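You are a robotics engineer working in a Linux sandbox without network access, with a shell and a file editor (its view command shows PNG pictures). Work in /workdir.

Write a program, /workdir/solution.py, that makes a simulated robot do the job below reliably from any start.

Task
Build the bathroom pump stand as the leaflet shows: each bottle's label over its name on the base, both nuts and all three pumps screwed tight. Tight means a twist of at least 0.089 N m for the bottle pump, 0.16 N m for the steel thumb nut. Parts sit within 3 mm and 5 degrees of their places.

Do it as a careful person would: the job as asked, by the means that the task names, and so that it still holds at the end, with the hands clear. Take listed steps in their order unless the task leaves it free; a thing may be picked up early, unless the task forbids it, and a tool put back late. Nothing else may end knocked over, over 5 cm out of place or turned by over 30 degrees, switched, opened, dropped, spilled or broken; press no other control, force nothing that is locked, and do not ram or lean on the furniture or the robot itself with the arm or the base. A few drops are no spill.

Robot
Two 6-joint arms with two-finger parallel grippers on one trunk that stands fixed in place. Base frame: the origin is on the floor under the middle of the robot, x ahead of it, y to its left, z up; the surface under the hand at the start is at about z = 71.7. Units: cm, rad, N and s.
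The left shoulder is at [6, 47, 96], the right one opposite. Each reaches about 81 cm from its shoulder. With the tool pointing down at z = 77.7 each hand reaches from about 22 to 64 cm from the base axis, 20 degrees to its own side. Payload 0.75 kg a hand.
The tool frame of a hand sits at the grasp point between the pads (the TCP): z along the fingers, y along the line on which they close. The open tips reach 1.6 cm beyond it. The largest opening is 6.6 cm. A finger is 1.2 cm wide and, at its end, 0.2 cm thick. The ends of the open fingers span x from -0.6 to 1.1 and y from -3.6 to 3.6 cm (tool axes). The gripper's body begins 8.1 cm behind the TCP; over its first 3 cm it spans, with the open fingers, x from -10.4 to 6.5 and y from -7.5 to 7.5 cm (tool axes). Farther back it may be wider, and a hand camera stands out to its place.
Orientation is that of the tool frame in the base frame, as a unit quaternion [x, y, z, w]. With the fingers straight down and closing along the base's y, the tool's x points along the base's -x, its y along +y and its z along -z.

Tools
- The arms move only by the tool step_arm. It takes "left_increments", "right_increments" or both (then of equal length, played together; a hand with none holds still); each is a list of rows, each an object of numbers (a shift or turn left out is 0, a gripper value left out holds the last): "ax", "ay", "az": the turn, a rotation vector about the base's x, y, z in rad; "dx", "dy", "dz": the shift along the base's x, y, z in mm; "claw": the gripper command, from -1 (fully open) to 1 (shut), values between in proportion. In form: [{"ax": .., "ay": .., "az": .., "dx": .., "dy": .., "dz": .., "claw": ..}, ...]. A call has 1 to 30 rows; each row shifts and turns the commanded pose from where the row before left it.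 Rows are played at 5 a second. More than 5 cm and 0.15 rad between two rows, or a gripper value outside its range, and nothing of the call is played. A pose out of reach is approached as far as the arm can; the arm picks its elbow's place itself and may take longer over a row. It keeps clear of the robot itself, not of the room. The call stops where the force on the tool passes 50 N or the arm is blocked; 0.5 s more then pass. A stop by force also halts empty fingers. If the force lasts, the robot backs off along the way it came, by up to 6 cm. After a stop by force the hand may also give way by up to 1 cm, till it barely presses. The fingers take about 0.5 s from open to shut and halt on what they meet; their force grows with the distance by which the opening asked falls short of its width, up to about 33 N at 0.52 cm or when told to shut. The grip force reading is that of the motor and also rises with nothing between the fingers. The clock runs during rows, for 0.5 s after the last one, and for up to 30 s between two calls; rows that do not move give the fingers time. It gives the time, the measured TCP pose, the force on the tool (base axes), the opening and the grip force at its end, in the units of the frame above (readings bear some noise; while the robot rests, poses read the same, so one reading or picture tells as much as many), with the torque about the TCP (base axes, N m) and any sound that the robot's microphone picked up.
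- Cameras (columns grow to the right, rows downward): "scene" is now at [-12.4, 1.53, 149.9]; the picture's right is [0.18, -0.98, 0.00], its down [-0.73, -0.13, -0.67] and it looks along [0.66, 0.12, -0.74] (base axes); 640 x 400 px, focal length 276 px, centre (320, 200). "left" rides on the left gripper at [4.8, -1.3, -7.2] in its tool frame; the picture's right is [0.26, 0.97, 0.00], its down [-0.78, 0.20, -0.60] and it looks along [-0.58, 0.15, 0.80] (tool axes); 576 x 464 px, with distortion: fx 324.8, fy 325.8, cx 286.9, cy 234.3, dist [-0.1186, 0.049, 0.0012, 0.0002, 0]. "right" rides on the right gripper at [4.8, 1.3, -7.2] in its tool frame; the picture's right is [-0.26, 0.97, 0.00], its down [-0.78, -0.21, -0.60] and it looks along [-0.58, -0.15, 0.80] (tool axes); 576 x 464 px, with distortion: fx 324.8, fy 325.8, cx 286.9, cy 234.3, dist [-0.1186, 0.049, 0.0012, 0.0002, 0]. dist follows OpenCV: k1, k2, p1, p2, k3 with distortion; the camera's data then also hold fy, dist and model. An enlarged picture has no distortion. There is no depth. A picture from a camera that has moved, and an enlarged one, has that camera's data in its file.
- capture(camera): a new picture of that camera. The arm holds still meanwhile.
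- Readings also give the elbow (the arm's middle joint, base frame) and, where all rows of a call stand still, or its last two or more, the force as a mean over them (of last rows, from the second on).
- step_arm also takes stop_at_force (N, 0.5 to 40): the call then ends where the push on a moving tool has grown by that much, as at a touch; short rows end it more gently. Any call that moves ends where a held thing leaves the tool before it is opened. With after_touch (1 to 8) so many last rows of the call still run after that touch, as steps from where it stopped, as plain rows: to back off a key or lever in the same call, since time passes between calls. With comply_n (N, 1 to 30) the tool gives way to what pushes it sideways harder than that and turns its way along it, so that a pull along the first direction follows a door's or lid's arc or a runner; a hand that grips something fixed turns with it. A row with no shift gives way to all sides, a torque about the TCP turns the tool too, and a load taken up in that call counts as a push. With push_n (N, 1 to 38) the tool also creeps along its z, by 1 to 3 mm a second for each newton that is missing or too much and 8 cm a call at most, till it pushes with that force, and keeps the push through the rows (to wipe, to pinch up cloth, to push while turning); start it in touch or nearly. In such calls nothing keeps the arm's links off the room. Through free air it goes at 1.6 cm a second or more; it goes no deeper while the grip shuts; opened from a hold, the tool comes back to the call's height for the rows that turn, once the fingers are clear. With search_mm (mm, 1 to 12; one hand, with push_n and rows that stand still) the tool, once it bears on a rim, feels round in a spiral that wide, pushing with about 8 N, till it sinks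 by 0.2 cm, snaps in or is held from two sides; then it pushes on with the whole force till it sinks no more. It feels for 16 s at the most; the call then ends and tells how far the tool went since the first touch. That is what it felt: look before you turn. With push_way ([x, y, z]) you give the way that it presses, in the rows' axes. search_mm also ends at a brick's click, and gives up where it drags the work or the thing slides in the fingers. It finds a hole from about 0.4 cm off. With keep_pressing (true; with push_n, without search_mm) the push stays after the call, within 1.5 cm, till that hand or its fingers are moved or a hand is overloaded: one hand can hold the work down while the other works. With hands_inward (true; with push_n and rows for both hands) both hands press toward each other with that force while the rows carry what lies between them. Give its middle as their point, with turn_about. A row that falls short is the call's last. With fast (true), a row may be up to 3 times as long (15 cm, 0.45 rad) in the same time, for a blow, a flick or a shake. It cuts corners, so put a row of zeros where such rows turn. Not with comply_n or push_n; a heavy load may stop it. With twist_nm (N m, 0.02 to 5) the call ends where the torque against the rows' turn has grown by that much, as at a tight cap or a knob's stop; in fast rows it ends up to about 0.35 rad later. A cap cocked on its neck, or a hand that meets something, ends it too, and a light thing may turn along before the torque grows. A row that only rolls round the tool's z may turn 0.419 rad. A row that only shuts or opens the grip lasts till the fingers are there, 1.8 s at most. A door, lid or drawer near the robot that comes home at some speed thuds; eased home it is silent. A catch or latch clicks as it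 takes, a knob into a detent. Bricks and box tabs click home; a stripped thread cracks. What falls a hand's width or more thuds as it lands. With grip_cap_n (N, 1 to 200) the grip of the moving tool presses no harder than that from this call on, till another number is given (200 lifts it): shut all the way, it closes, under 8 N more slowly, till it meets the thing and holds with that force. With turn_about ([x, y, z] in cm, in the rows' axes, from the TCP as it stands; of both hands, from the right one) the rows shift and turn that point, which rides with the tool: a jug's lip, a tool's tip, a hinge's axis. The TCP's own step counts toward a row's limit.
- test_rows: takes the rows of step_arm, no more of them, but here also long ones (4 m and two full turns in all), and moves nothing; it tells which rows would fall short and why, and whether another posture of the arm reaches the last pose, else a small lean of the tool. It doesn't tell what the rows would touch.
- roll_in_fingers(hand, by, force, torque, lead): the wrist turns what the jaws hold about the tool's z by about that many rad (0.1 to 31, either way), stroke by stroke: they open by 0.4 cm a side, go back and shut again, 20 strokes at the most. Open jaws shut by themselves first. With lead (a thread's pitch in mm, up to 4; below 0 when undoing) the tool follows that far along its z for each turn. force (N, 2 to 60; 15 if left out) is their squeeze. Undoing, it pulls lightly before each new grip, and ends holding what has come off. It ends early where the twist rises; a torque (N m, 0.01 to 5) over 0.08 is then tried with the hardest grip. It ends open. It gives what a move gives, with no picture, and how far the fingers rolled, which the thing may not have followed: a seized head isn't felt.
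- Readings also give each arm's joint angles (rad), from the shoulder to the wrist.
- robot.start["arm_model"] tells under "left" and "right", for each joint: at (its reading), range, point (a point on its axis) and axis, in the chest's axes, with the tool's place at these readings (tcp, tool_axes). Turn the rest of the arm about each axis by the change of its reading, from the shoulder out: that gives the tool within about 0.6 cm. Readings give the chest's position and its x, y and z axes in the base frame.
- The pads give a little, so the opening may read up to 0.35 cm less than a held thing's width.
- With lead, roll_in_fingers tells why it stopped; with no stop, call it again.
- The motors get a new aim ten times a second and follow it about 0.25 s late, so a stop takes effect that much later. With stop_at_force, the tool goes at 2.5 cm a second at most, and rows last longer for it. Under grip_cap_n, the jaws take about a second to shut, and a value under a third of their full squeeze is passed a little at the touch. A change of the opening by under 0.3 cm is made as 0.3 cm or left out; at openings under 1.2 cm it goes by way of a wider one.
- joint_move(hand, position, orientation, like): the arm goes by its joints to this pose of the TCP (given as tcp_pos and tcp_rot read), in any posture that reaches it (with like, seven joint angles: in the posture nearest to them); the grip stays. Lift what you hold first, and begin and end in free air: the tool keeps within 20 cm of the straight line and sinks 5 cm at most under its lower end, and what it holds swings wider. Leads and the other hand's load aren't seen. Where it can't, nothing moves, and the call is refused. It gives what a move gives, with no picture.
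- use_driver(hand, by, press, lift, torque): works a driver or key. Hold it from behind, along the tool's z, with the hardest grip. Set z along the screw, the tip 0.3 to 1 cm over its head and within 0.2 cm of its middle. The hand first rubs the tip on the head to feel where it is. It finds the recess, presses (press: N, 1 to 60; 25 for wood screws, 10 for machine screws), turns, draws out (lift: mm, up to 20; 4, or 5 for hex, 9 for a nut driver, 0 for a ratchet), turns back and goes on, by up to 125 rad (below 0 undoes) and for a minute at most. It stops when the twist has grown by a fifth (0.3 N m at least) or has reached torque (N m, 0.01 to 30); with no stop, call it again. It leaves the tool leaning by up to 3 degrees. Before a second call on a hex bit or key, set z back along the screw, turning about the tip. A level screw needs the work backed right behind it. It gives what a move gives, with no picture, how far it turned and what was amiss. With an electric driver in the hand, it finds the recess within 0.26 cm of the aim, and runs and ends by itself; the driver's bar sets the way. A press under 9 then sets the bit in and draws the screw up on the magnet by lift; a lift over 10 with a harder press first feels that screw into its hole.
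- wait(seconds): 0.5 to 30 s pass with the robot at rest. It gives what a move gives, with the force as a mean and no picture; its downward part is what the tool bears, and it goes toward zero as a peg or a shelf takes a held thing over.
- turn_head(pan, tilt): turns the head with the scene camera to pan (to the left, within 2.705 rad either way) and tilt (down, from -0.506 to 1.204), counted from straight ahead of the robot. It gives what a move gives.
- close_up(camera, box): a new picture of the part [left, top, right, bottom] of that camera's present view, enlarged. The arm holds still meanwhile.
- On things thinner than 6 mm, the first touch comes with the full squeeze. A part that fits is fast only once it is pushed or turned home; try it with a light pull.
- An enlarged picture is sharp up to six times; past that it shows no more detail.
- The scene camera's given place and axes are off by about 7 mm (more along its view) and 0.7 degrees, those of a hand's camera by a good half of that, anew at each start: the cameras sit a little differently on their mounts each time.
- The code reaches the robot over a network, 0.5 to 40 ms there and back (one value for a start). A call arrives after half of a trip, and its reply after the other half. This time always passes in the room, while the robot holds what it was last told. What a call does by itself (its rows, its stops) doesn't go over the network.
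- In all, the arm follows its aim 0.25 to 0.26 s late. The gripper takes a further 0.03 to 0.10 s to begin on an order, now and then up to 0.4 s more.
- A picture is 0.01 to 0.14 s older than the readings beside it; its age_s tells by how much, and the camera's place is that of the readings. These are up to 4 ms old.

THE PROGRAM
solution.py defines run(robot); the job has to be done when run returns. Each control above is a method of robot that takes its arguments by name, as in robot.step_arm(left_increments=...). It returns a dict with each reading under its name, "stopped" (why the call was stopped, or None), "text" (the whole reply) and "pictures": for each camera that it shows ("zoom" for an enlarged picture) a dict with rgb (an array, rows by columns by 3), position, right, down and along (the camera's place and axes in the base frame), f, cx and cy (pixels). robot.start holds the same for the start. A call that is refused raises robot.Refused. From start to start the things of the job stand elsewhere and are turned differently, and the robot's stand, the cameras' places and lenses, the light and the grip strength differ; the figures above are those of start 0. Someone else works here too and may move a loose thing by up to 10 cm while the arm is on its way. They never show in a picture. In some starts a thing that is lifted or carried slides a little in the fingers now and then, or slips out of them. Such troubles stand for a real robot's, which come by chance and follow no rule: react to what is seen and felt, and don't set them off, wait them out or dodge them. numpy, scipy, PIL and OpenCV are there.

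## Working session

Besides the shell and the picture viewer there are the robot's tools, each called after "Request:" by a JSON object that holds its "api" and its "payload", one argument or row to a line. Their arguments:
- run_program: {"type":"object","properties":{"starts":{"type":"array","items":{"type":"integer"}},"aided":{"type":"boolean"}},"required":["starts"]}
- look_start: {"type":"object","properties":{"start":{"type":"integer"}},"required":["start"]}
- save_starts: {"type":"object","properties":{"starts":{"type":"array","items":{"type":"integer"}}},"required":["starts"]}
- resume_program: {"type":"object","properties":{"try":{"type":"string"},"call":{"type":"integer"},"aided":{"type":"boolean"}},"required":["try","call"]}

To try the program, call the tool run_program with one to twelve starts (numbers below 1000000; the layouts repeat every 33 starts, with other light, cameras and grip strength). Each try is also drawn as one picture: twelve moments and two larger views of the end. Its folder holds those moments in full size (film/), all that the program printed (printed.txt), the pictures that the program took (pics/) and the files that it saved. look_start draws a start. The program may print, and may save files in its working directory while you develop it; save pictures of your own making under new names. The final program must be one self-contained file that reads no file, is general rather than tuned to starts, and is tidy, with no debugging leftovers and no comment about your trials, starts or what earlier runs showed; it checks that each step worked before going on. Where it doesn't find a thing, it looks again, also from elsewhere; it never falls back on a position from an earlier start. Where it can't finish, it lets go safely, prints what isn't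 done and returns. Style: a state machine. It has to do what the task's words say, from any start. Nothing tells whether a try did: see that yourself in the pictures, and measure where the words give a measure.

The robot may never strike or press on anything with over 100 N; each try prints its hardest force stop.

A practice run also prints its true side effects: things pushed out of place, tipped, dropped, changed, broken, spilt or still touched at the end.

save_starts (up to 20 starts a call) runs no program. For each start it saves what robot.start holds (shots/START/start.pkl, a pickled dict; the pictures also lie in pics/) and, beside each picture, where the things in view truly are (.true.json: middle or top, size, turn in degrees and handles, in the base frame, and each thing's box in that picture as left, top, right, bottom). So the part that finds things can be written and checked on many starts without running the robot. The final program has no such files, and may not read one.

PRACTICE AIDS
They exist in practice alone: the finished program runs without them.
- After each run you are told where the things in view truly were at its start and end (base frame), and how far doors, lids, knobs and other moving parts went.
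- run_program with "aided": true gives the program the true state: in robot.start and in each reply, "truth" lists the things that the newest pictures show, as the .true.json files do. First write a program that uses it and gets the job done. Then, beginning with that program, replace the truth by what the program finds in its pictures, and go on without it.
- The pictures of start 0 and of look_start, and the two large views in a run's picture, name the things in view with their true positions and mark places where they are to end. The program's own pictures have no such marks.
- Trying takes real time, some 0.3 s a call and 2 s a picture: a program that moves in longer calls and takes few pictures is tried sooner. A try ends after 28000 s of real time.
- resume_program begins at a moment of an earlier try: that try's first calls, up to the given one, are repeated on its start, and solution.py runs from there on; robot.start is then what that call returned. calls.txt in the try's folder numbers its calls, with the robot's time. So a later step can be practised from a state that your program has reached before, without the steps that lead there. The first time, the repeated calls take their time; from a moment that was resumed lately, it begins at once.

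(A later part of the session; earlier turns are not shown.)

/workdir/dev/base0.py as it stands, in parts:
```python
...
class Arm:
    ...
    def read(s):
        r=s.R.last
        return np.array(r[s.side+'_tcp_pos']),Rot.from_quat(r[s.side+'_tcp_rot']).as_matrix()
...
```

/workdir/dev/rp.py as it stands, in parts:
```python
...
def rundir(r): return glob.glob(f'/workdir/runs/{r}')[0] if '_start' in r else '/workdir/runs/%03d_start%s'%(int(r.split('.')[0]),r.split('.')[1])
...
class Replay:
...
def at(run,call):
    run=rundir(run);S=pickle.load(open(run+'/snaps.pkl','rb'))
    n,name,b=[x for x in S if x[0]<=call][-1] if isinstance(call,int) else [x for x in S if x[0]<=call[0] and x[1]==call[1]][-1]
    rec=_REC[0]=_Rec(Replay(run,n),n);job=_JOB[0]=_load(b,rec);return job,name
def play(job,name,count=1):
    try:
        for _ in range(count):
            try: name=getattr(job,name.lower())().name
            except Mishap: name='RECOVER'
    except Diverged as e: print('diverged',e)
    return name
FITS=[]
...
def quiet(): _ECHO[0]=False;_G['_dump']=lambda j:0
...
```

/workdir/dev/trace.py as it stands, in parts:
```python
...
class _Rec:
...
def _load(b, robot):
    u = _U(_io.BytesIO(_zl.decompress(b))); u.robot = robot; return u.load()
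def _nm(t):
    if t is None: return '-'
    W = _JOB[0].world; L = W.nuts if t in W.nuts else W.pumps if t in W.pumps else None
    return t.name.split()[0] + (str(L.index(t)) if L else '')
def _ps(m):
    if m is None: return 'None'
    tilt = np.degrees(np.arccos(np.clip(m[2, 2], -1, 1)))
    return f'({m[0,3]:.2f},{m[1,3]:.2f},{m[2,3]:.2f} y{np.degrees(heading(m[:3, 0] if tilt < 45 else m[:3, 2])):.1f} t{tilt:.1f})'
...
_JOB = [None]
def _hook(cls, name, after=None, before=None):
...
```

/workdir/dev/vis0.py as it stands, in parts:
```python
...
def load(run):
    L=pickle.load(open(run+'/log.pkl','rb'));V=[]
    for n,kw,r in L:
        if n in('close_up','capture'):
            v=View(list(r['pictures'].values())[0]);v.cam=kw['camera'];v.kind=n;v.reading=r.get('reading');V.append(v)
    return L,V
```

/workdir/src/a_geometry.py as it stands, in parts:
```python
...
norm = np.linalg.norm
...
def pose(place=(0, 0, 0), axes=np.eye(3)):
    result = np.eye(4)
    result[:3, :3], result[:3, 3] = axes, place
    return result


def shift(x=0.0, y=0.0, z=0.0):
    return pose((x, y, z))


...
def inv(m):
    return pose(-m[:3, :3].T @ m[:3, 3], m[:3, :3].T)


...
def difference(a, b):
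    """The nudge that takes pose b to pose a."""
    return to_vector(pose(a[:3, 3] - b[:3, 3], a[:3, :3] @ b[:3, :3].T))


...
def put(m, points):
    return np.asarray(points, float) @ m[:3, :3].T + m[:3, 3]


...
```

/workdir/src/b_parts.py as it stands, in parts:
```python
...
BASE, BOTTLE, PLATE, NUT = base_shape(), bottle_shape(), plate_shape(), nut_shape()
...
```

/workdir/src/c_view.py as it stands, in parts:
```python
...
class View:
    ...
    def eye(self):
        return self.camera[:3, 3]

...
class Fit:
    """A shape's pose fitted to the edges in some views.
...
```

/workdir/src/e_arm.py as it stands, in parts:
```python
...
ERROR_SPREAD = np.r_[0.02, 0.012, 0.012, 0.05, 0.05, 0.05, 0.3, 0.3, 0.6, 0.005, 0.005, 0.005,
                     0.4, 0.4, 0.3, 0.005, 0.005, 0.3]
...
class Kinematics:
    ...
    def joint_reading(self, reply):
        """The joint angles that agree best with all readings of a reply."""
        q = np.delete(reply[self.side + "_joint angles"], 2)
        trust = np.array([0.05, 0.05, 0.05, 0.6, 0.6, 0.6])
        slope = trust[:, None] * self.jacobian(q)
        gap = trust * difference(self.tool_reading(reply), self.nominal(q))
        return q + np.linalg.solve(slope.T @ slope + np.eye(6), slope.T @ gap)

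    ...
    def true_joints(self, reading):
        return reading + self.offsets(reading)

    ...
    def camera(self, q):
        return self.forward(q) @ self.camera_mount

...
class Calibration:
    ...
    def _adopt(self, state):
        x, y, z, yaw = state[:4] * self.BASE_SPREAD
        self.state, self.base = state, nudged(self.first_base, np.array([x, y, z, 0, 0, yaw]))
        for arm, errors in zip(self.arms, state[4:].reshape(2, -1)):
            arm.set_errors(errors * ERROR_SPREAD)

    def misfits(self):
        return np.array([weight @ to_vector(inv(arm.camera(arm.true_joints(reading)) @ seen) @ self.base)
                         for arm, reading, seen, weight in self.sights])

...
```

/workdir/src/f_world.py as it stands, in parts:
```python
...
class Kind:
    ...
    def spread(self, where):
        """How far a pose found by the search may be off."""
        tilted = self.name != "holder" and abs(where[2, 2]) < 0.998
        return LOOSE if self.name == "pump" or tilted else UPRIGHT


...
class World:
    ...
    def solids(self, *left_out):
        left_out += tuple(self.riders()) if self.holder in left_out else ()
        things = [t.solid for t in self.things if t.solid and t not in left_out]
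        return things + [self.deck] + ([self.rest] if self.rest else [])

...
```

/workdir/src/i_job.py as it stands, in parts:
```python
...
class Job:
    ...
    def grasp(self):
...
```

View /workdir/v/a.png

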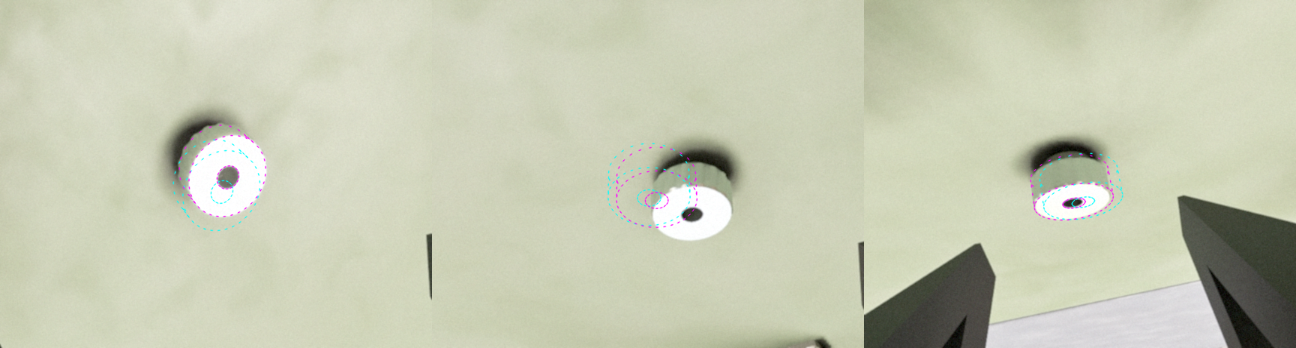

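```bash
cd /workdir && cat > /tmp/s1.py <<'EOF'
import pickle,numpy as np
np.set_printoptions(precision=3,suppress=True,linewidth=200)
S,L=pickle.load(open(f'/workdir/runs/049_start95/log.pkl','rb'))
D={x[0]:x for x in L if not isinstance(x[3],str)}
for n in list(range(75,79))+list(range(151,157)):
    _,name,kw,r=D[n]
    print(n,name,r.get('clock'),np.array(r.get('right_joint angles',[])),[(p.get('age_s'),np.array(p['position'])) for p in r['pictures'].values()])
EOF
python3 /tmp/s1.py; grep -n "calib\|errors" runs/049_start95/trace.txt | cut -c1-330 | tail -5; sed -n '/def calibrate/,/def _correct_scene/p;/def look_at/,/def _search/p' src/h_eyes.py
```

```text
75 step_arm 111.1 [0.079 0.984 0.    0.74  0.356 1.194 1.389] []
76 close_up None [] [(0.119, array([ 66.66, -33.58,  93.02]))]
77 step_arm 114.5 [-0.026  1.136  0.     0.503  0.51   1.382 -1.485] []
78 close_up None [] [(0.133, array([ 65.53, -46.3 ,  87.63]))]
151 step_arm 200.0 [-0.937 -0.597  0.     2.046  0.059  1.761 -0.017] []
152 step_arm 203.4 [0.12  0.935 0.    0.838 0.269 1.127 0.527] []
153 close_up None [] [(0.105, array([ 61.83, -33.44,  91.05]))]
154 step_arm 206.2 [-0.031  1.152  0.     0.471  0.511  1.398 -1.48 ] []
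155 close_up None [] [(0.111, array([ 65.65, -46.57,  87.7 ]))]
156 step_arm 208.1 [-0.031  1.152  0.     0.471  0.511  1.398 -1.48 ] []
195:  46     70  calibrate True (33.63,-4.10,72.13 y82.5 t0.0) ERR[0.43 0.5  0.13] y82 t0 pockets [ 6.25  0.   -6.25] scene d[-0.16 -0.33 0.83|-0.6 -0.8 -0.0] cpu9
    def look_at(self, points, distance, others, wish, arms=None, margin=2.5, room=3.0):
        """Brings a hand's camera to where it sees these points; gives its view, or None."""
        for arm in arms or sorted(self.rig.arms, key=lambda a: norm(a.shoulder - points.mean(0))):
            q = self.planner.viewpoint(arm, points, distance, others, wish, room)
            if q is not None:
                self.driver.travel(arm, q)
                return self.hand(arm, points, margin)
        return None

    def _search(self, thing, rests, views, zone, count=8, demand=1.0):
    def calibrate(self):
        """Finds the errors of arms and cameras from sights of the base; tells whether they agree."""
        world = self.world
        for arm in self.rig.arms:
            arm.set_errors(np.zeros(len(ERROR_SPREAD)))
        calibration, views = Calibration(self.rig.arms, levelled(world.base.pose)), []
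        points, others = world.base.solid.points[::25], world.solids(world.base)

        def from_afar():
            view = self.scene(points, 3.5)
            view.screens += others
            return self._fit_base(view, world.base.pose)

        before = from_afar()
        for arm in self.rig.arms if before else []:
            postures = []

            def wish(toward, joints):
                apart = [norm((joints - q) * (1.5, 1, 1, 1.2, 1, 0.5), axis=-1) for q in postures]
                return 6 * np.clip(0.68 - toward[..., 2], 0, 1) - 4 * np.min(apart + [0 * joints[..., 0] + 1.3], 0)

            while len(postures) < 12 and sum(sight[0] is arm for sight in calibration.sights) < 8:
                view = self.look_at(points, 36, others, wish, [arm], 5, 6)
                if not view:
                    return False
                postures.append(arm.q)
                fit = self._fit_base(view, calibration.base)
                if fit and fit.quality > 0.55:
                    calibration.sights.append(calibration.sight(arm, arm.reading, view, fit))
                    views.append((view, fit.pose))
                    calibration.update()
            self.driver.park(arm)
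        after = len(views) >= 12 and np.median(norm(calibration.misfits(), axis=1)) < 4 and from_afar()
        sight = unit(world.base.pose[:3, 3] - self.overview.eye)
        if not after or norm(np.cross(sight, difference(after.pose, before.pose)[:3])) > 0.3:
            return False
        self._correct_scene(after, calibration.base)
        for thing in world.things:
            thing.lose()
        world.table, world.rest = calibration.base[2, 3], None
        self.stand_seen = calibration.base @ self._read_base(views)
        world.base.set_pose(self.stand_seen)
        return True

    def _correct_scene(self, fit, truth):
```

```bash
cd /workdir && cat > /tmp/d6.py <<'EOF'
exec(open('/workdir/dev/rp.py').read());quiet()
for c,st in ((74,'EXAMINE'),(150,'EXAMINE'),(509,'EXAMINE'),(523,'EXAMINE')):
    job,name=at('49.95',(c,st));FITS.clear();play(job,name,1)
    k=[i for i,f in enumerate(FITS) if f[1] is NUT][0]
    f,shape,guess,views,others=FITS[k]
    for v in views:
        best=max((Fit(NUT,shift(guess[0,3]+dx,guess[1,3]+dy,job.world.table),[v],(1,1,.01,.01,.01,.1),.6,others) for dx in np.arange(-2,2.1,.5) for dy in np.arange(-2,2.1,.5)),key=lambda f:f.quality)
        h=Fit(NUT,best.pose,[v],(2,2,2,.01,.01,.1),.3,others)
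        print(c,v.eye.round(1),_ps(best.pose),round(best.quality,2),'free',_ps(h.pose),round(h.quality,2))
for a in job.rig.arms: print((a.errors/ERROR_SPREAD).round(1))
EOF
OMP_NUM_THREADS=1 python3 /tmp/d6.py; grep -h "fit<_locate> NUT" runs/04[89]_*/trace.txt | awk '{k=$1; q=substr($5,2); if (k!=last) {if (last!="") print best; best=0}; if (q>best) best=q; last=k}' | sort -n | awk '{printf "%s ",$1}'; sed -n 1,195p runs/049_start95/trace.txt | grep -v "fit<" | cut -c1-200 | tail
```

```text
74 [ 66.8 -31.3  93.1] (71.83,-31.32,72.13 y-0.0 t0.0) 0.97 free (71.81,-31.32,72.24 y0.0 t0.0) 0.97
74 [ 65.8 -45.5  87.4] (71.12,-30.61,72.13 y-0.0 t0.0) 0.96 free (71.12,-30.60,72.12 y-0.0 t0.0) 0.94
150 [ 61.5 -31.5  90.8] (71.75,-31.35,72.13 y-0.0 t0.0) 0.96 free (71.73,-31.35,72.17 y0.0 t0.0) 0.94
150 [ 65.9 -45.8  87.4] (71.04,-30.54,72.13 y-0.0 t0.0) 0.99 free (71.05,-30.52,72.11 y-0.0 t0.0) 0.99
509 [ 67.7 -32.   90.7] (78.55,-31.85,72.13 y-0.0 t0.0) 0.96 free (78.50,-31.85,72.20 y0.0 t0.1) 0.94
509 [ 73.  -46.4  87.6] (78.68,-31.92,72.13 y0.0 t0.1) 0.94 free (78.63,-32.05,72.27 y0.0 t0.1) 0.94
523 [ 69.4 -32.5  91.3] (78.54,-31.85,72.13 y-0.0 t0.0) 0.99 free (78.50,-31.85,72.20 y0.0 t0.1) 0.99
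523 [ 73.7 -47.   88. ] (78.68,-31.95,72.13 y0.0 t0.1) 0.99 free (78.65,-32.04,72.22 y-0.0 t0.1) 1.0
[-0.  -0.4  0.5 -0.8  0.1 -0.3 -0.3  0.6 -0.  -2.6 -0.3 -0.1  0.5 -0.6  0.1 -0.3 -0.2 -0.4]
[ 1.7 -0.2 -0.4 -1.2 -1.2  0.2  0.1 -1.5 -0.8  1.3 -0.4 -0.3 -0.5  0.4  0.  -0.1 -0.1 -0.7]
0.17 0.19 0.22 0.62 0.62 0.63 0.72 0.72 0.73 0.73 0.74 0.76 0.76 0.79 0.80 0.81 0.85 0.87 0.90 0.90 0.90 0.90 0.90 0.91 0.91 0.91 0.91 0.92 0.92 0.92 0.92 0.93 0.93 0.93 0.93 0.93 0.93 0.93 0.93 0.94 0.94 0.94 0.95 0.95 0.95 0.95 0.95 0.95 0.95 0.95 0.95 0.95 0.95 0.95 0.95 0.95 0.95 0.96 0.96 0.96 0.96 0.96 0.96 0.96 0.96 0.96 0.96 0.96 0.96 0.96 0.96 0.96 0.96 0.96 0.97 0.97 0.97 0.97 0.97 0.97 0.97 0.97 0.97 0.97 0.97 0.97 0.97 0.97 0.98 0.98 0.98 0.98 0.98 0.99 0.99    0      0 START -
   4      7 CALIBRATE -
  10      7  find leaflet(78,-0) holder(56,-33) base(34,-5) body(44,25) conditioner(59,22) shampoo(29,26) plate(48,1) nut0? nut1? pump0? pump1? pump2? cpu4
  27     37  update [1.  1.  1.6 1.9 1.3 1.2 2.1 1.3] 
  44     66  update [1.  1.  1.6 2.  1.3 1.2 2.1 1.3 2.6 3.6 0.7 1.6 2.4 1.2 0.6 1.4] 
  46     70  calibrate True (33.63,-4.10,72.13 y82.5 t0.0) ERR[0.43 0.5  0.13] y82 t0 pockets [ 6.25  0.   -6.25] scene d[-0.16 -0.33 0.83|-0.6 -0.8 -0.0] cpu9
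```

```bash
cd /workdir && sed -i 's/list(range(75,79))+list(range(151,157))/list(range(510,514))+list(range(524,528))/' /tmp/s1.py && python3 /tmp/s1.py; sed -n '/def _enlarge/,/def survey/p' src/h_eyes.py; python3 - <<'EOF'
import pickle,numpy as np
S,L=pickle.load(open(f'/workdir/runs/049_start95/log.pkl','rb'))
D={x[0]:x for x in L if not isinstance(x[3],str)}
for n in (153,155,511,513): print(n,D[n][2],{k:(np.round(v,3) if k!='rgb' and not isinstance(v,str) else v) for k,v in D[n][3]['pictures']['zoom'].items() if k!='rgb'})
print(D[154][3]['text'][:900])
EOF
```

```text
510 step_arm 540.4 [0.08  0.88  0.    1.133 0.564 0.564 1.353] []
511 close_up None [] [(0.117, array([ 67.8 , -34.32,  90.34]))]
512 step_arm 542.8 [-0.077  1.     0.     1.     1.005  0.747  2.772] []
513 close_up None [] [(0.113, array([ 72.47, -47.52,  87.35]))]
524 step_arm 552.7 [0.068 0.935 0.    1.    0.525 0.639 1.398] []
525 close_up None [] [(0.124, array([ 69.49, -34.77,  90.93]))]
526 step_arm 555.1 [-0.089  1.026  0.     0.929  0.96   0.791  2.82 ] []
527 close_up None [] [(0.121, array([ 73.18, -48.19,  87.76]))]
    def _enlarge(self, name, middle, share):
        size = np.array(self.lenses[name]["rgb"].shape[1::-1])
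        low = np.clip(middle - share * size / 2, 0, (1 - share) * size)
        box = np.r_[low, np.minimum(low + share * size, size)].tolist()
        return self.rig.call("close_up", camera=name, box=box)["pictures"]["zoom"]

    def _picture(self, name, camera, points, margin):
        """A picture that shows these points as large as is of use."""
        whole = View(self.lenses[name], camera)
        pixels, scale = np.clip(whole.project(points), 0, whole.size), whole.f / norm(points.mean(0) - whole.eye)
        share = ((np.ptp(pixels, axis=0) + 2 * margin * scale) / whole.size).max()
        return self._enlarge(name, (pixels.min(0) + pixels.max(0)) / 2, min(1.0, max(share, scale / 45, 1 / 6)))

    def _arms(self):
        """The arms' solids, which hide things from the scene camera."""
        return [solid for arm in self.rig.arms for solid in
                arm.parts(arm.q, arm.opening) + [FOREARM_SOLID.at(arm.frames(arm.q)[0] @ turn_y(0.2))]]

    def hand(self, arm, points, margin=2.5):
        camera = arm.camera(arm.q)
        return View(self._picture(arm.side, camera, points, margin), camera, arm.parts(arm.q, arm.opening)[:1])

    def scene(self, points, margin=2.5):
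        camera = self.scene_reading @ self.scene_error
        return View(self._picture("scene", camera, points, margin), camera, self._arms())

    def survey(self):
153 {'camera': 'right', 'box': [187.0799218772897, 54.720385143030256, 387.5333053337872, 216.19672181631992]} {'position': array([ 61.83, -33.44,  91.05]), 'right': array([0.645, 0.682, 0.343]), 'down': array([ 0.458, -0.705,  0.541]), 'along': array([ 0.611, -0.192, -0.768]), 'f': np.float64(883.7), 'cx': np.float64(286.9), 'cy': np.float64(509.8), 'age_s': np.float64(0.105)}
155 {'camera': 'right', 'box': [190.569487361691, 52.90439000759588, 387.34811709210294, 211.42050840153885]} {'position': array([ 65.65, -46.57,  87.7 ]), 'right': array([-0.91 ,  0.408,  0.076]), 'down': array([0.227, 0.338, 0.914]), 'along': array([ 0.347,  0.848, -0.4  ]), 'f': np.float64(898.6), 'cx': np.float64(282.0), 'cy': np.float64(524.0), 'age_s': np.float64(0.111)}
511 {'camera': 'right', 'box': [201.00995564041983, 52.148526537521676, 398.77493963405664, 211.4592080879513]} {'position': array([ 67.8 , -34.32,  90.34]), 'right': array([ 0.814, -0.422,  0.398]), 'down': array([-0.482, -0.874,  0.058]), 'along': array([ 0.323, -0.239, -0.916]), 'f': np.float64(891.1), 'cx': np.float64(250.1), 'cy': np.float64(523.2), 'age_s': np.float64(0.117)}
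513 {'camera': 'right', 'box': [187.6984348073076, 59.513837115494695, 383.4346919216562, 217.19026645760886]} {'position': array([ 72.47, -47.52,  87.35]), 'right': array([-0.308, -0.578, -0.755]), 'down': array([-0.951,  0.178,  0.252]), 'along': array([-0.011,  0.796, -0.605]), 'f': np.float64(906.7), 'cx': np.float64(292.1), 'cy': np.float64(508.4), 'age_s': np.float64(0.113)}
clock: 206.2
left_tcp_pos: [17.92, 60.65, 108.09]
left_tcp_rot: [-0.437, 0.899, -0.015, 0.016]
left_wrist_force: [4.8, 2.7, 4.7]
left_wrist_torque: [0.11, -0.03, 0.14]
left_gripper_width: 6.61
left_grip_force: 0.0
left_joint angles: [-0.897, -0.597, 0.0, 2.039, 0.04, 1.684, 0.012]
left_elbow: [-1.51, 37.7, 124.21]
right_tcp_pos: [68.6, -39.34, 83.88]
right_tcp_rot: [-0.618, 0.742, 0.144, 0.215]
right_wrist_force: [-19.6, 0.7, 1.3]
right_wrist_torque: [-0.08, 0.18, -0.06]
right_gripper_width: 6.61
right_grip_force: 0.2
right_joint angles: [-0.031, 1.152, 0.0, 0.471, 0.511, 1.398, -1.48]
right_elbow: [35.8, -47.9, 102.79]
right joints allow a turn about the tool's z of: [4.538, -1.571]
chest position: [-0.01, 0.02, 95.99]
chest axes: [[1.0, 0.0, 0.0], [0.0, 1.0, 0.0], [0.0, 0.0, 1.0]]
head pan, tilt: [-0.002, 0.949]
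```

```bash
cd /workdir && cat > /tmp/d7.py <<'EOF'
exec(open('/workdir/dev/rp.py').read());quiet()
np.set_printoptions(precision=2,suppress=True,linewidth=200)
CAL=[]
_hook(Calibration,'update',lambda r,m,c,*a,**k: CAL.append(c))
job,name=at('49.95',(4,'CALIBRATE'));play(job,name,1);C=CAL[-1];A=job.rig.arms[1]
for s,m in zip(C.sights,C.misfits()):
    if s[0] is A: print(s[1],m)
S,L=pickle.load(open(rundir('49.95')+'/log.pkl','rb'));D={x[0]:x for x in L if not isinstance(x[3],str)}
obs=[]
for n,p in ((75,(71.81,-31.32,72.2)),(77,(71.12,-30.60,72.12)),(152,(71.73,-31.35,72.17)),(154,(71.05,-30.52,72.11)),(489,(71.61,-31.48,72.19))):
    r=A.joint_reading(D[n][3]);obs.append((r,put(inv(A.camera(A.true_joints(r))),np.array(p))));print(r)
def res(x):
    C._adopt(x);P=np.array([put(A.camera(A.true_joints(r)),p) for r,p in obs])
    return np.r_[C.misfits().ravel(),x,((P-P.mean(0))/.05).ravel()]
x0=C.state.copy();print(norm(C.misfits(),axis=1),x0[22:])
x=least_squares(res,x0).x;r=res(x);print(norm(C.misfits(),axis=1),x[22:],r[-15:]*.05,_ps(C.base),put(A.camera(A.true_joints(obs[0][0])),obs[0][1]))
EOF
OMP_NUM_THREADS=1 python3 /tmp/d7.py
```

```text
[ 0.75 -0.06  1.85  0.33  1.17  0.07] [ 1.54 -0.59 -1.41  0.89 -0.62  0.83]
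[0.73 0.04 1.68 0.33 1.07 2.76] [-2.32  1.96  0.36  1.72  0.58  0.16]
[ 1.51  0.01  1.92 -0.5   1.1   1.76] [ 0.14  0.26  0.12 -0.29 -0.17 -0.49]
[ 1.5   0.06  1.91 -0.72  1.26 -0.85] [-1.09 -0.39 -0.89 -0.21 -0.01 -0.51]
[ 1.08 -0.15  1.96 -0.24  0.89 -2.69] [ 2.04 -0.74  0.69  0.    0.74  0.16]
[ 0.42 -0.18  2.21  0.7   0.84 -2.57] [ 0.3  -1.08  0.2  -0.4  -0.01  0.04]
[ 0.19 -0.19  2.51  1.32  1.04 -0.21] [-0.18  0.23  0.3  -0.31  0.18  0.01]
[ 0.28 -0.22  2.43  1.23  0.77  2.37] [-0.79  0.93  0.37 -0.16  0.08  0.49]
[0.08 0.98 0.74 0.36 1.19 1.39]
[-0.03  1.14  0.5   0.51  1.38 -1.49]
[0.12 0.94 0.84 0.27 1.13 0.53]
[-0.03  1.15  0.47  0.51  1.4  -1.48]
[ 0.28  0.9   1.28 -0.56  0.43  0.82]
[0.98 1.   1.65 1.95 1.33 1.2  2.13 1.29 2.56 3.56 0.67 1.56 2.4  1.21 0.55 1.38] [ 1.69 -0.17 -0.43 -1.15 -1.22  0.18  0.13 -1.53 -0.77  1.25 -0.44 -0.32 -0.48  0.4   0.03 -0.11 -0.14 -0.66]
[1.15 1.03 1.61 1.8  1.32 1.29 1.97 1.34 4.21 5.16 2.   4.39 3.22 2.13 3.05 1.77] [ 1.33 -1.16 -0.04 -1.13 -1.12  0.06 -0.26 -0.39 -2.14  0.84 -0.25 -0.15 -0.34  1.4  -1.1  -0.05  0.08  1.93] [ 0.36 -0.05  0.16 -0.13  0.21 -0.04  0.15 -0.15  0.06 -0.2   0.28 -0.05 -0.18 -0.29 -0.14] (33.48,-4.52,72.50 y82.4 t0.0) [ 71.38 -31.47  72.86]
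```

```bash
cd /workdir && cat > dev/g_1.py <<'EOF'
# tight vs loose adjust at GRASP
exec(open('/workdir/dev/rp.py').read());quiet()
class Stop(BaseException): pass
for run in sys.argv[1:]:
    S=pickle.load(open(run+'/snaps.pkl','rb'));r=os.path.basename(run);Q=[]
    for n,st,b in S:
        if st!='GRASP': continue
        rec=_REC[0]=_Rec(Replay(run,n),n);job=_JOB[0]=_load(b,rec)
        def adjust(thing,views,spread,least=15):
            o=job.world.solids(thing);a=Fit(thing.shape,thing.pose,views,spread,.5,o)
            sp=np.r_[.6,.6,.6,thing.kind.spread(thing.pose)[3:]];b=Fit(thing.shape,a.pose,views,sp,.5,o);Q.append(a.quality)
            if b.quality>a.quality+.06 or a.quality<.8*thing.kind.quality: print(r,n,_nm(thing),f'{a.quality:.2f} {a.count} > {b.quality:.2f} {b.count}',difference(b.pose,a.pose).round(2),'z',round(a.pose[2,3]-job.world.table,2),flush=True)
            raise Stop
        job.eyes.adjust=adjust
        try: job.grasp()
        except (Stop,Diverged,Mishap): pass
        FITS.clear()
EOF
export OMP_NUM_THREADS=1; (timeout 570 python3 dev/g_1.py /workdir/runs/049_* /workdir/runs/044_* > /tmp/o1 2>&1 & timeout 570 python3 dev/g_1.py /workdir/runs/048_* /workdir/runs/045_* > /tmp/o2 2>&1; wait); cat /tmp/o1 /tmp/o2
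```

```text
049_start103 262 plate 0.86 113 > 0.93 112 [ 0.05 -0.03  0.11 -0.01 -0.    0.  ] z 1.55
049_start103 665 pump1 0.66 120 > 0.82 119 [ 0.1   0.04  0.28  0.02 -0.03  0.  ] z 1.51
049_start103 837 pump2 0.69 149 > 0.87 148 [-0.05 -0.4   0.28 -0.03 -0.08  0.  ] z 1.46
049_start103 974 pump0 0.79 148 > 0.87 149 [-0.    0.02  0.13  0.09 -0.11 -0.  ] z 1.56
049_start114 325 plate 0.85 171 > 0.93 171 [-0.06  0.11  0.17  0.01  0.   -0.  ] z 1.54
049_start114 669 pump1 0.54 124 > 0.60 124 [-0.13  0.03  0.14  0.    0.    0.  ] z 2.22
049_start114 694 pump1 0.66 152 > 0.81 151 [-0.12  0.09  0.27  0.01 -0.03  0.  ] z 1.4
049_start114 850 pump0 0.64 105 > 0.84 104 [-0.22 -0.11  0.27 -0.12 -0.06  0.  ] z 1.42
049_start114 876 pump0 0.38 135 > 0.73 125 [ 0.12  0.27 -0.35  0.05 -0.01  0.01] z 2.02
049_start114 893 pump0 0.68 135 > 0.78 134 [-0.06  0.16  0.19  0.01 -0.01  0.  ] z 1.41
049_start114 1041 pump2 0.72 132 > 0.78 133 [-0.2  -0.16  0.12  0.04  0.05 -0.  ] z 1.43
049_start115 469 holder 0.72 75 > 0.96 75 [ 0.06 -0.24  0.25 -0.01 -0.    0.  ] z -0.08
049_start115 673 pump1 0.73 142 > 0.84 142 [-0.05  0.43  0.26  0.01 -0.04  0.  ] z 1.52
049_start115 835 pump0 0.79 150 > 0.86 151 [ 0.06 -0.07  0.11 -0.01 -0.02 -0.  ] z 1.58
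049_start126 736 holder 0.86 73 > 0.99 73 [ 0.06 -0.12  0.14 -0.   -0.01 -0.  ] z -0.0
049_start126 931 pump0 0.78 154 > 0.86 152 [-0.08 -0.07  0.19 -0.01  0.01  0.  ] z 1.57
049_start126 1092 pump1 0.71 150 > 0.81 151 [ 0.03 -0.23  0.23  0.03 -0.05  0.  ] z 1.43
049_start126 1277 pump2 0.74 137 > 0.85 134 [-0.23  0.15  0.2   0.02 -0.03  0.  ] z 1.45
049_start148 450 holder 0.64 92 > 0.91 91 [ 0.12 -0.4   0.42 -0.02 -0.    0.  ] z -0.22
049_start148 539 nut1 0.01 67 > 0.01 67 [-0.08  0.    0.07  0.   -0.   -0.  ] z 0.01
049_start148 708 pump1 0.69 142 > 0.80 142 [-0.07  0.44  0.34  0.01 -0.03  0.01] z 1.45
049_start148 860 pump0 0.77 154 > 0.89 153 [ 0.1  -0.1   0.26  0.03 -0.04 -0.  ] z 1.47
049_start148 1041 pump2 0.66 146 > 0.80 148 [-0.06  0.28  0.29  0.03 -0.06  0.01] z 1.45
049_start157 659 pump0 0.80 152 > 0.87 151 [-0.32  0.    0.33 -0.02  0.01  0.  ] z 1.5
049_start157 848 pump2 0.71 134 > 0.82 134 [-0.15 -0.31  0.19  0.01  0.04 -0.  ] z 1.51
049_start157 1039 pump1 0.74 102 > 0.91 101 [ 0.    0.12  0.4   0.03 -0.03  0.01] z 1.41
049_start157 1066 pump1 0.78 110 > 0.90 109 [-0.31 -0.03  0.26 -0.04 -0.   -0.01] z 1.52
049_start157 1091 pump1 0.66 146 > 0.81 148 [-0.07  0.33  0.4   0.01 -0.12  0.  ] z 1.39
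049_start157 1259 holder 0.84 73 > 1.00 73 [-0.16 -0.14  0.2  -0.01  0.01  0.  ] z 0.02
049_start159 346 plate 0.82 210 > 0.91 210 [-0.04  0.12  0.1   0.    0.01  0.  ] z 1.54
049_start159 924 pump1 0.00 153 > 0.01 154 [ 0.02  0.03  0.05  0.04  0.   -0.  ] z 1.42
049_start159 938 pump1 0.77 153 > 0.91 151 [-0.18  0.    0.22 -0.05 -0.01 -0.  ] z 1.48
049_start159 1108 pump0 0.74 152 > 0.83 151 [ 0.03 -0.16  0.27  0.   -0.03 -0.  ] z 1.43
049_start159 1460 pump2 0.73 143 > 0.86 143 [ 0.2  -0.37  0.26 -0.01 -0.01 -0.  ] z 1.41
049_start91 328 nut1 0.00 66 > 0.00 67 [-0.01  0.   -0.09 -0.   -0.   -0.  ] z -0.06
049_start91 687 pump0 0.77 151 > 0.89 151 [-0.35 -0.01  0.34 -0.06  0.02  0.  ] z 1.46
049_start91 1062 holder 0.84 73 > 0.99 73 [ 0.03 -0.21  0.2  -0.01 -0.    0.  ] z 0.08
049_start91 1084 pump1 0.69 139 > 0.82 137 [-0.22 -0.32  0.22 -0.01 -0.01 -0.  ] z 1.46
049_start91 1263 holder 0.77 75 > 0.99 74 [-0.2  -0.15  0.24 -0.01  0.01  0.  ] z 0.0
049_start93 811 holder 0.87 76 > 0.97 76 [ 0.06 -0.14  0.15 -0.01 -0.    0.  ] z 0.05
049_start93 993 pump0 0.76 150 > 0.86 150 [-0.04 -0.09  0.19  0.03  0.04  0.  ] z 1.5
049_start93 1335 pump2 0.69 138 > 0.83 136 [ 0.12 -0.36  0.14 -0.01 -0.02 -0.01] z 1.52
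049_start93 1675 holder 0.81 75 > 0.99 75 [-0.01 -0.17  0.18 -0.01  0.    0.  ] z -0.05
049_start94 232 plate 0.85 143 > 0.93 143 [-0.04  0.09  0.14  0.01  0.    0.  ] z 1.52
049_start94 804 pump1 0.65 149 > 0.85 149 [-0.08 -0.32  0.35  0.04 -0.05  0.01] z 1.4
049_start94 984 pump2 0.78 151 > 0.86 150 [-0.18  0.17  0.24  0.02 -0.    0.01] z 1.44
049_start95 439 holder 0.47 79 > 0.97 75 [-0.02  0.51  0.47  0.01  0.01 -0.01] z -0.36
049_start95 455 holder 0.84 76 > 0.95 76 [-0.01  0.15  0.17  0.01  0.01 -0.  ] z 0.01
049_start95 487 nut1 0.72 68 > 0.96 68 [ 0.58 -0.13 -0.29  0.   -0.   -0.  ] z 0.43
049_start95 625 holder 0.82 76 > 1.00 76 [-0.13 -0.1   0.17 -0.    0.01 -0.  ] z -0.05
044_start66 598 pump0 0.83 82 > 0.93 81 [-0.14  0.37  0.16  0.06  0.03 -0.02] z 1.55
044_start66 742 pump2 0.71 125 > 0.83 124 [ 0.01 -0.02  0.29 -0.02 -0.   -0.  ] z 1.52
044_start66 849 holder 0.77 74 > 0.96 74 [ 0.05 -0.18  0.19 -0.01 -0.    0.  ] z 0.03
044_start66 903 pump1 0.80 90 > 0.89 90 [ 0.04  0.35  0.2   0.03 -0.   -0.01] z 1.42
044_start66 1055 holder 0.79 76 > 0.95 75 [-0.1  -0.12  0.2  -0.    0.    0.  ] z 0.02
044_start67 439 holder 0.82 76 > 1.00 76 [ 0.03 -0.2   0.2  -0.01 -0.    0.  ] z -0.06
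044_start67 690 pump0 0.77 154 > 0.85 151 [ 0.13 -0.05  0.32  0.04 -0.09 -0.01] z 1.41
044_start67 717 pump2 0.70 139 > 0.82 139 [ 0.2  -0.42  0.21  0.02 -0.04 -0.  ] z 1.45
044_start67 871 pump1 0.75 122 > 0.82 122 [-0.04  0.03  0.32  0.04 -0.02  0.01] z 1.39
044_start67 896 pump1 0.76 103 > 0.89 102 [-0.21  0.07  0.17  0.01 -0.01  0.  ] z 1.42
044_start67 1029 pump0 0.76 105 > 0.86 110 [ 0.02  0.03 -0.04  0.01  0.09  0.01] z 1.65
044_start67 1056 pump0 0.85 95 > 0.94 94 [-0.09  0.2   0.25  0.01 -0.    0.01] z 1.41
044_start67 1226 holder 0.85 75 > 0.99 75 [-0.16 -0.1   0.19 -0.01  0.   -0.  ] z -0.05
044_start69 762 pump1 0.59 114 > 0.72 113 [-0.11  0.03  0.3  -0.02 -0.03  0.01] z 1.7
044_start69 940 pump0 0.69 107 > 0.81 106 [-0.19  0.1   0.28 -0.02  0.01  0.  ] z 1.44
044_start70 93 pump2 0.73 118 > 0.88 115 [-0.14  0.02  0.51  0.01 -0.    0.  ] z 1.45
044_start70 253 plate 0.90 120 > 0.97 120 [-0.01 -0.06  0.16 -0.01 -0.   -0.  ] z 1.46
044_start70 448 pump1 0.93 107 > 0.99 104 [-0.26  0.05  0.09 -0.03 -0.01  0.  ] z 1.45
044_start70 668 pump0 0.76 134 > 0.86 136 [ 0.23  0.34  0.21 -0.01 -0.03  0.  ] z 1.45
044_start70 828 pump2 0.80 91 > 0.90 90 [-0.15  0.36  0.24  0.02  0.01 -0.01] z 1.48
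044_start72 576 pump1 0.72 102 > 0.84 102 [-0.25 -0.06  0.19 -0.13 -0.06 -0.01] z 1.42
044_start72 600 pump1 0.67 147 > 0.82 146 [-0.1   0.31  0.31  0.02 -0.02  0.  ] z 1.42
044_start72 762 pump0 0.75 151 > 0.86 146 [-0.04 -0.08  0.28 -0.12 -0.09 -0.01] z 1.42
044_start72 790 pump0 0.76 139 > 0.87 139 [ 0.19 -0.33  0.19 -0.   -0.02  0.  ] z 1.44
044_start72 956 pump2 0.71 145 > 0.77 144 [-0.03 -0.13  0.25  0.02 -0.07  0.  ] z 1.41
044_start72 983 pump2 0.77 113 > 0.86 111 [-0.03  0.12  0.43  0.01 -0.01  0.  ] z 1.43
044_start73 198 plate 0.83 122 > 0.93 121 [-0.   -0.    0.15 -0.01  0.   -0.  ] z 1.41
044_start73 534 pump0 0.74 140 > 0.93 136 [ 0.18 -0.15  0.24  0.04 -0.04 -0.  ] z 1.43
044_start73 695 pump1 0.79 131 > 0.87 131 [-0.25  0.    0.09 -0.05  0.   -0.  ] z 1.59
044_start73 857 holder 0.90 77 > 1.00 77 [ 0.02  0.11  0.12  0.01  0.   -0.  ] z -0.05
044_start73 884 pump2 0.76 140 > 0.87 141 [ 0.03 -0.01 -0.03  0.02 -0.01  0.01] z 1.66
044_start73 912 pump2 0.71 118 > 0.86 119 [-0.   -0.11  0.32 -0.02  0.04  0.01] z 1.47
044_start74 881 pump2 0.75 117 > 0.89 122 [-0.04 -0.12  0.25 -0.02  0.05  0.01] z 1.46
044_start74 905 pump2 0.74 136 > 0.85 137 [ 0.    0.17  0.01  0.02 -0.03 -0.  ] z 1.51
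044_start77 222 plate 0.82 169 > 0.94 169 [-0.06  0.12  0.15  0.    0.   -0.  ] z 1.48
044_start78 561 pump1 0.71 144 > 0.81 144 [ 0.03  0.12  0.43  0.03 -0.01  0.  ] z 1.52
044_start78 588 pump0 0.66 115 > 0.75 120 [ 0.1   0.04  0.3   0.03 -0.03  0.  ] z 1.51
044_start78 748 pump1 0.78 138 > 0.89 138 [ 0.03  0.34  0.16  0.01  0.   -0.  ] z 1.44
044_start82 661 pump1 0.69 137 > 0.85 137 [-0.01  0.43  0.2   0.01  0.01  0.  ] z 1.51
044_start82 825 pump0 0.71 154 > 0.84 153 [ 0.08 -0.1   0.18 -0.06 -0.02 -0.  ] z 1.61
044_start82 1013 pump2 0.80 106 > 0.95 104 [-0.05 -0.22  0.2  -0.01 -0.03 -0.  ] z 1.44
044_start82 1044 pump2 0.65 136 > 0.84 135 [0.25 0.58 0.3  0.05 0.05 0.01] z 1.43
044_start82 1190 holder 0.84 77 > 1.00 77 [-0.17 -0.04  0.18 -0.01  0.   -0.  ] z -0.01
044_start83 191 body 0.83 127 > 0.90 126 [-0.02 -0.05  0.16 -0.   -0.    0.01] z -0.12
044_start83 228 plate 0.76 98 > 0.94 96 [-0.04 -0.12  0.23 -0.01  0.   -0.01] z 1.37
044_start83 270 nut1 0.92 66 > 1.00 66 [-0.06  0.05  0.21  0.    0.   -0.  ] z -0.06
044_start83 577 pump0 0.69 136 > 0.85 136 [-0.05 -0.42  0.18 -0.01 -0.09 -0.  ] z 1.48
044_start83 734 holder 0.86 72 > 0.99 72 [ 0.06 -0.13  0.14 -0.01 -0.01 -0.  ] z -0.02
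044_start83 763 pump2 0.81 105 > 0.90 105 [ 0.05 -0.1   0.09  0.01 -0.02 -0.  ] z 2.27
044_start83 785 pump2 0.71 153 > 0.86 152 [-0.09  0.13  0.31  0.02 -0.02  0.01] z 1.49
044_start83 981 pump1 0.60 117 > 0.88 119 [ 0.06  0.11  0.33  0.04 -0.08 -0.  ] z 1.51
044_start84 257 plate 0.76 169 > 0.91 169 [-0.02  0.1   0.1   0.    0.    0.  ] z 1.39
044_start84 462 holder 0.78 76 > 0.97 76 [-0.07  0.21  0.21  0.01  0.01 -0.  ] z -0.04
044_start84 678 pump1 0.62 126 > 0.82 129 [ 0.09  0.05  0.37  0.03 -0.04  0.  ] z 1.46
044_start84 938 pump0 0.75 118 > 0.90 117 [-0.12  0.29  0.23 -0.01  0.04 -0.  ] z 1.44
044_start84 1085 pump2 0.83 89 > 0.90 88 [ 0.06  0.06  0.14 -0.02 -0.01  0.01] z 2.24
044_start84 1108 pump2 0.88 95 > 0.96 93 [-0.08  0.2   0.15  0.01  0.01 -0.  ] z 1.45
044_start84 1262 holder 0.87 75 > 0.93 75 [-0.13  0.03  0.14 -0.    0.01 -0.  ] z -0.0
048_start107 128 shampoo 0.80 121 > 0.89 122 [ 0.05  0.02 -0.06  0.   -0.    0.  ] z -0.16
048_start107 577 pump0 0.59 118 > 0.76 123 [ 0.   -0.01  0.32 -0.01 -0.05  0.  ] z 1.51
048_start107 918 pump2 0.77 150 > 0.84 148 [ 0.02 -0.21  0.22 -0.01  0.03  0.  ] z 1.43
048_start53 682 pump1 0.64 118 > 0.78 121 [-0.01 -0.09  0.32 -0.02 -0.01 -0.01] z 1.41
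048_start53 892 pump2 0.70 125 > 0.83 127 [-0.04 -0.03  0.38 -0.01 -0.06 -0.  ] z 1.41
048_start55 589 pump0 0.55 119 > 0.93 120 [-0.12 -0.01  0.4  -0.02  0.03 -0.  ] z 1.41
048_start55 769 pump2 0.65 141 > 0.73 140 [-0.14  0.01  0.18  0.01  0.    0.  ] z 1.42
048_start55 795 pump2 0.80 80 > 0.94 79 [ 0.04  0.34  0.22  0.01 -0.   -0.  ] z 1.51
048_start56 451 holder 0.79 73 > 1.00 72 [ 0.09 -0.2   0.2  -0.01 -0.   -0.  ] z -0.03
048_start56 655 pump1 0.80 153 > 0.89 152 [-0.12  0.1   0.25 -0.02  0.04  0.  ] z 1.55
048_start56 810 pump0 0.66 119 > 0.79 118 [ 0.01  0.06  0.27 -0.05 -0.03  0.01] z 1.6
048_start56 990 pump2 0.81 139 > 0.87 139 [-0.17 -0.27  0.16 -0.03 -0.04  0.  ] z 1.45
048_start56 1139 holder 0.81 73 > 1.00 73 [-0.22 -0.11  0.22 -0.01  0.01  0.  ] z -0.02
048_start58 602 pump0 0.79 148 > 0.85 148 [-0.12 -0.01  0.13 -0.03 -0.01 -0.  ] z 1.68
048_start58 790 pump2 0.64 133 > 0.83 132 [-0.2  -0.43  0.26  0.01  0.03 -0.  ] z 1.51
048_start58 934 holder 0.93 74 > 1.00 74 [ 0.01 -0.13  0.11 -0.01 -0.    0.  ] z 0.21
048_start58 954 pump1 0.68 137 > 0.83 139 [-0.26 -0.27  0.34  0.02 -0.01  0.01] z 1.42
048_start58 1139 holder 0.78 76 > 0.97 75 [-0.2  -0.16  0.24 -0.01  0.01  0.  ] z 0.04
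048_start60 463 pump1 0.67 149 > 0.75 146 [-0.   -0.01  0.19 -0.06  0.09 -0.  ] z 1.5
048_start60 1131 pump0 0.61 153 > 0.83 153 [-0.14 -0.08  0.28  0.02  0.04 -0.  ] z 1.5
048_start60 1323 pump2 0.71 143 > 0.81 143 [ 0.22 -0.42  0.26 -0.01 -0.01 -0.  ] z 1.44
048_start61 636 pump0 0.72 139 > 0.81 137 [-0.42 -0.11  0.17 -0.04 -0.01 -0.01] z 1.5
048_start61 839 pump2 0.71 143 > 0.83 143 [-0.17  0.26  0.31 -0.02  0.    0.  ] z 1.4
048_start61 1003 pump1 0.72 152 > 0.78 147 [ 0.06 -0.03  0.2   0.08 -0.09 -0.  ] z 1.41
048_start62 457 nut0 0.87 68 > 0.96 67 [-0.18  0.03  0.11  0.    0.    0.  ] z -0.06
048_start62 617 pump0 0.84 136 > 0.91 136 [ 0.04 -0.04  0.32  0.03 -0.01  0.  ] z 1.53
048_start62 783 pump2 0.68 103 > 0.90 103 [-0.28  0.07  0.26  0.1   0.02 -0.  ] z 1.54
048_start62 809 pump2 0.58 137 > 0.82 135 [-0.06 -0.36  0.31  0.01  0.07  0.  ] z 1.39
048_start62 965 pump1 0.71 110 > 0.83 111 [-0.15  0.03  0.45 -0.06 -0.02  0.  ] z 1.4
048_start62 1107 holder 0.86 73 > 1.00 73 [ 0.03 -0.19  0.17 -0.01 -0.    0.  ] z 0.06
048_start63 202 plate 0.80 104 > 0.96 104 [ 0.    0.05  0.11 -0.    0.    0.  ] z 1.56
048_start63 591 pump0 0.73 152 > 0.84 148 [ 0.04 -0.07  0.23 -0.03 -0.14 -0.01] z 1.47
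048_start63 615 pump0 0.74 88 > 0.91 85 [ 0.05  0.44  0.25  0.03 -0.   -0.01] z 1.49
048_start63 804 pump2 0.69 143 > 0.80 140 [-0.    0.21  0.18  0.02 -0.02  0.  ] z 1.54
048_start63 937 pump1 0.65 139 > 0.84 139 [ 0.05 -0.3   0.24  0.02 -0.04 -0.  ] z 1.42
048_start64 275 pump0 0.74 133 > 0.83 132 [-0.13 -0.02  0.44  0.    0.01  0.  ] z 1.5
048_start64 461 pump2 0.81 106 > 0.89 114 [-0.04 -0.11  0.55 -0.03  0.    0.  ] z 1.43
048_start64 657 pump0 0.65 148 > 0.76 147 [-0.1   0.24  0.29  0.02 -0.07  0.  ] z 1.45
048_start64 815 pump2 0.74 151 > 0.85 149 [-0.04 -0.18  0.29 -0.02 -0.01 -0.  ] z 1.52
048_start64 1008 pump1 0.64 152 > 0.88 151 [-0.04 -0.16  0.38  0.03  0.02  0.  ] z 1.41
048_start91 141 conditioner 0.81 124 > 0.87 125 [-0.02 -0.04  0.15 -0.   -0.   -0.02] z -0.09
048_start91 211 plate 0.82 104 > 0.94 103 [0.08 0.01 0.11 0.   0.   0.01] z 1.53
048_start93 431 pump1 0.69 106 > 0.88 104 [-0.08  0.25  0.28  0.05 -0.06 -0.  ] z 1.47
048_start93 929 pump1 0.70 151 > 0.79 150 [-0.13  0.06  0.21  0.02 -0.02  0.01] z 1.5
048_start93 1135 pump0 0.68 136 > 0.81 135 [-0.47 -0.39  0.27 -0.02 -0.01 -0.  ] z 1.44
045_start20 197 plate 0.87 171 > 0.96 171 [-0.03  0.08  0.11  0.01  0.    0.  ] z 1.54
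045_start20 736 pump1 0.65 109 > 0.84 113 [-0.04 -0.04  0.35 -0.03 -0.02 -0.01] z 1.41
045_start20 897 pump2 0.62 141 > 0.73 139 [-0.01 -0.08  0.07 -0.04 -0.08 -0.01] z 1.38
045_start20 921 pump2 0.74 144 > 0.83 144 [ 0.2  -0.36  0.25 -0.01 -0.01 -0.  ] z 1.42
045_start21 200 plate 0.86 166 > 0.93 166 [ 0.01 -0.01  0.11 -0.01  0.    0.  ] z 1.51
045_start21 257 pump1 0.73 107 > 0.80 105 [-0.02 -0.21  0.3  -0.03  0.01 -0.01] z 1.56
045_start21 641 pump1 0.67 107 > 0.81 113 [-0.05 -0.07  0.44 -0.03 -0.01 -0.  ] z 1.48
045_start21 798 pump0 0.71 135 > 0.86 135 [-0.41  0.26  0.24  0.01  0.    0.  ] z 1.45
045_start21 1009 pump2 0.72 151 > 0.79 149 [-0.02  0.13  0.13  0.01 -0.05  0.  ] z 1.5
045_start22 601 pump0 0.72 118 > 0.89 122 [-0.15  0.05  0.41 -0.06 -0.03 -0.  ] z 1.42
045_start22 787 pump1 0.60 110 > 0.81 109 [ 0.01 -0.03  0.42 -0.01 -0.01  0.01] z 1.68
045_start22 925 pump2 0.62 115 > 0.92 113 [-0.06 -0.13  0.41  0.01  0.04  0.01] z 1.42
045_start23 221 plate 0.84 169 > 0.95 144 [-0.01  0.03  0.05  0.    0.    0.  ] z 1.52
045_start23 446 holder 0.77 75 > 0.92 74 [ 0.06 -0.12  0.14 -0.01 -0.    0.  ] z -0.03
045_start23 658 pump1 0.76 104 > 0.86 100 [-0.02 -0.17  0.29  0.01  0.    0.01] z 1.51
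045_start24 202 plate 0.78 102 > 0.88 102 [ 0.05 -0.01  0.22  0.   -0.   -0.01] z 1.35
045_start24 901 pump2 0.82 146 > 0.88 146 [-0.13 -0.06  0.13 -0.02 -0.    0.  ] z 1.53
045_start26 427 pump2 0.73 154 > 0.81 154 [ 0.01 -0.07  0.3  -0.01 -0.01 -0.  ] z 1.49
045_start26 642 pump1 0.72 147 > 0.87 144 [-0.03 -0.17  0.15 -0.01 -0.   -0.  ] z 1.5
045_start26 844 pump0 0.68 139 > 0.80 139 [ 0.11  0.34  0.16  0.01 -0.    0.01] z 1.43
045_start28 452 pump1 0.69 144 > 0.77 154 [-0.05  0.04  0.23  0.03  0.01  0.  ] z 1.85
045_start28 653 pump0 0.75 113 > 0.93 107 [ 0.06 -0.03  0.42  0.06  0.01  0.  ] z 1.5
045_start28 802 pump1 0.67 140 > 0.81 139 [-0.02 -0.42  0.23 -0.01 -0.02 -0.  ] z 1.49
045_start28 972 pump2 0.66 119 > 0.93 117 [ 0.11 -0.37  0.24 -0.   -0.02 -0.01] z 2.34
045_start28 998 pump2 0.82 107 > 0.91 107 [-0.08  0.11  0.17  0.    0.    0.  ] z 1.47
045_start29 243 plate 0.80 144 > 0.96 144 [-0.06  0.12  0.16  0.01  0.    0.  ] z 1.45
045_start29 474 nut0 0.22 68 > 0.30 67 [-0.3  -0.02  0.13  0.13  0.08  0.02] z 0.04
045_start29 835 pump2 0.68 111 > 0.78 110 [-0.03 -0.03 -0.05 -0.06 -0.05  0.02] z 1.57
045_start29 1022 pump0 0.81 151 > 0.89 149 [ 0.08  0.01  0.2  -0.04 -0.03 -0.  ] z 1.41
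045_start29 1168 holder 0.73 73 > 0.97 72 [-0.22 -0.22  0.3  -0.01  0.01  0.01] z -0.17
045_start30 223 plate 0.68 104 > 0.83 104 [-0.01 -0.    0.21 -0.01  0.    0.  ] z 1.49
045_start30 617 pump1 0.77 127 > 0.94 127 [ 0.06  0.1   0.39  0.02 -0.01 -0.  ] z 1.4
045_start30 775 pump2 0.82 145 > 0.89 149 [-0.11 -0.1   0.22 -0.06 -0.03 -0.01] z 1.42
045_start30 798 pump2 0.60 118 > 0.74 116 [ 0.06  0.    0.36  0.01  0.04 -0.  ] z 1.43
045_start30 1010 pump0 0.72 132 > 0.83 132 [ 0.   -0.23  0.15  0.   -0.01  0.  ] z 1.44
045_start31 599 pump2 0.56 146 > 0.82 148 [-0.04  0.31  0.32  0.02 -0.18  0.  ] z 1.41
045_start31 901 pump1 0.68 152 > 0.86 153 [-0.01 -0.07  0.3   0.05  0.   -0.  ] z 1.42
```

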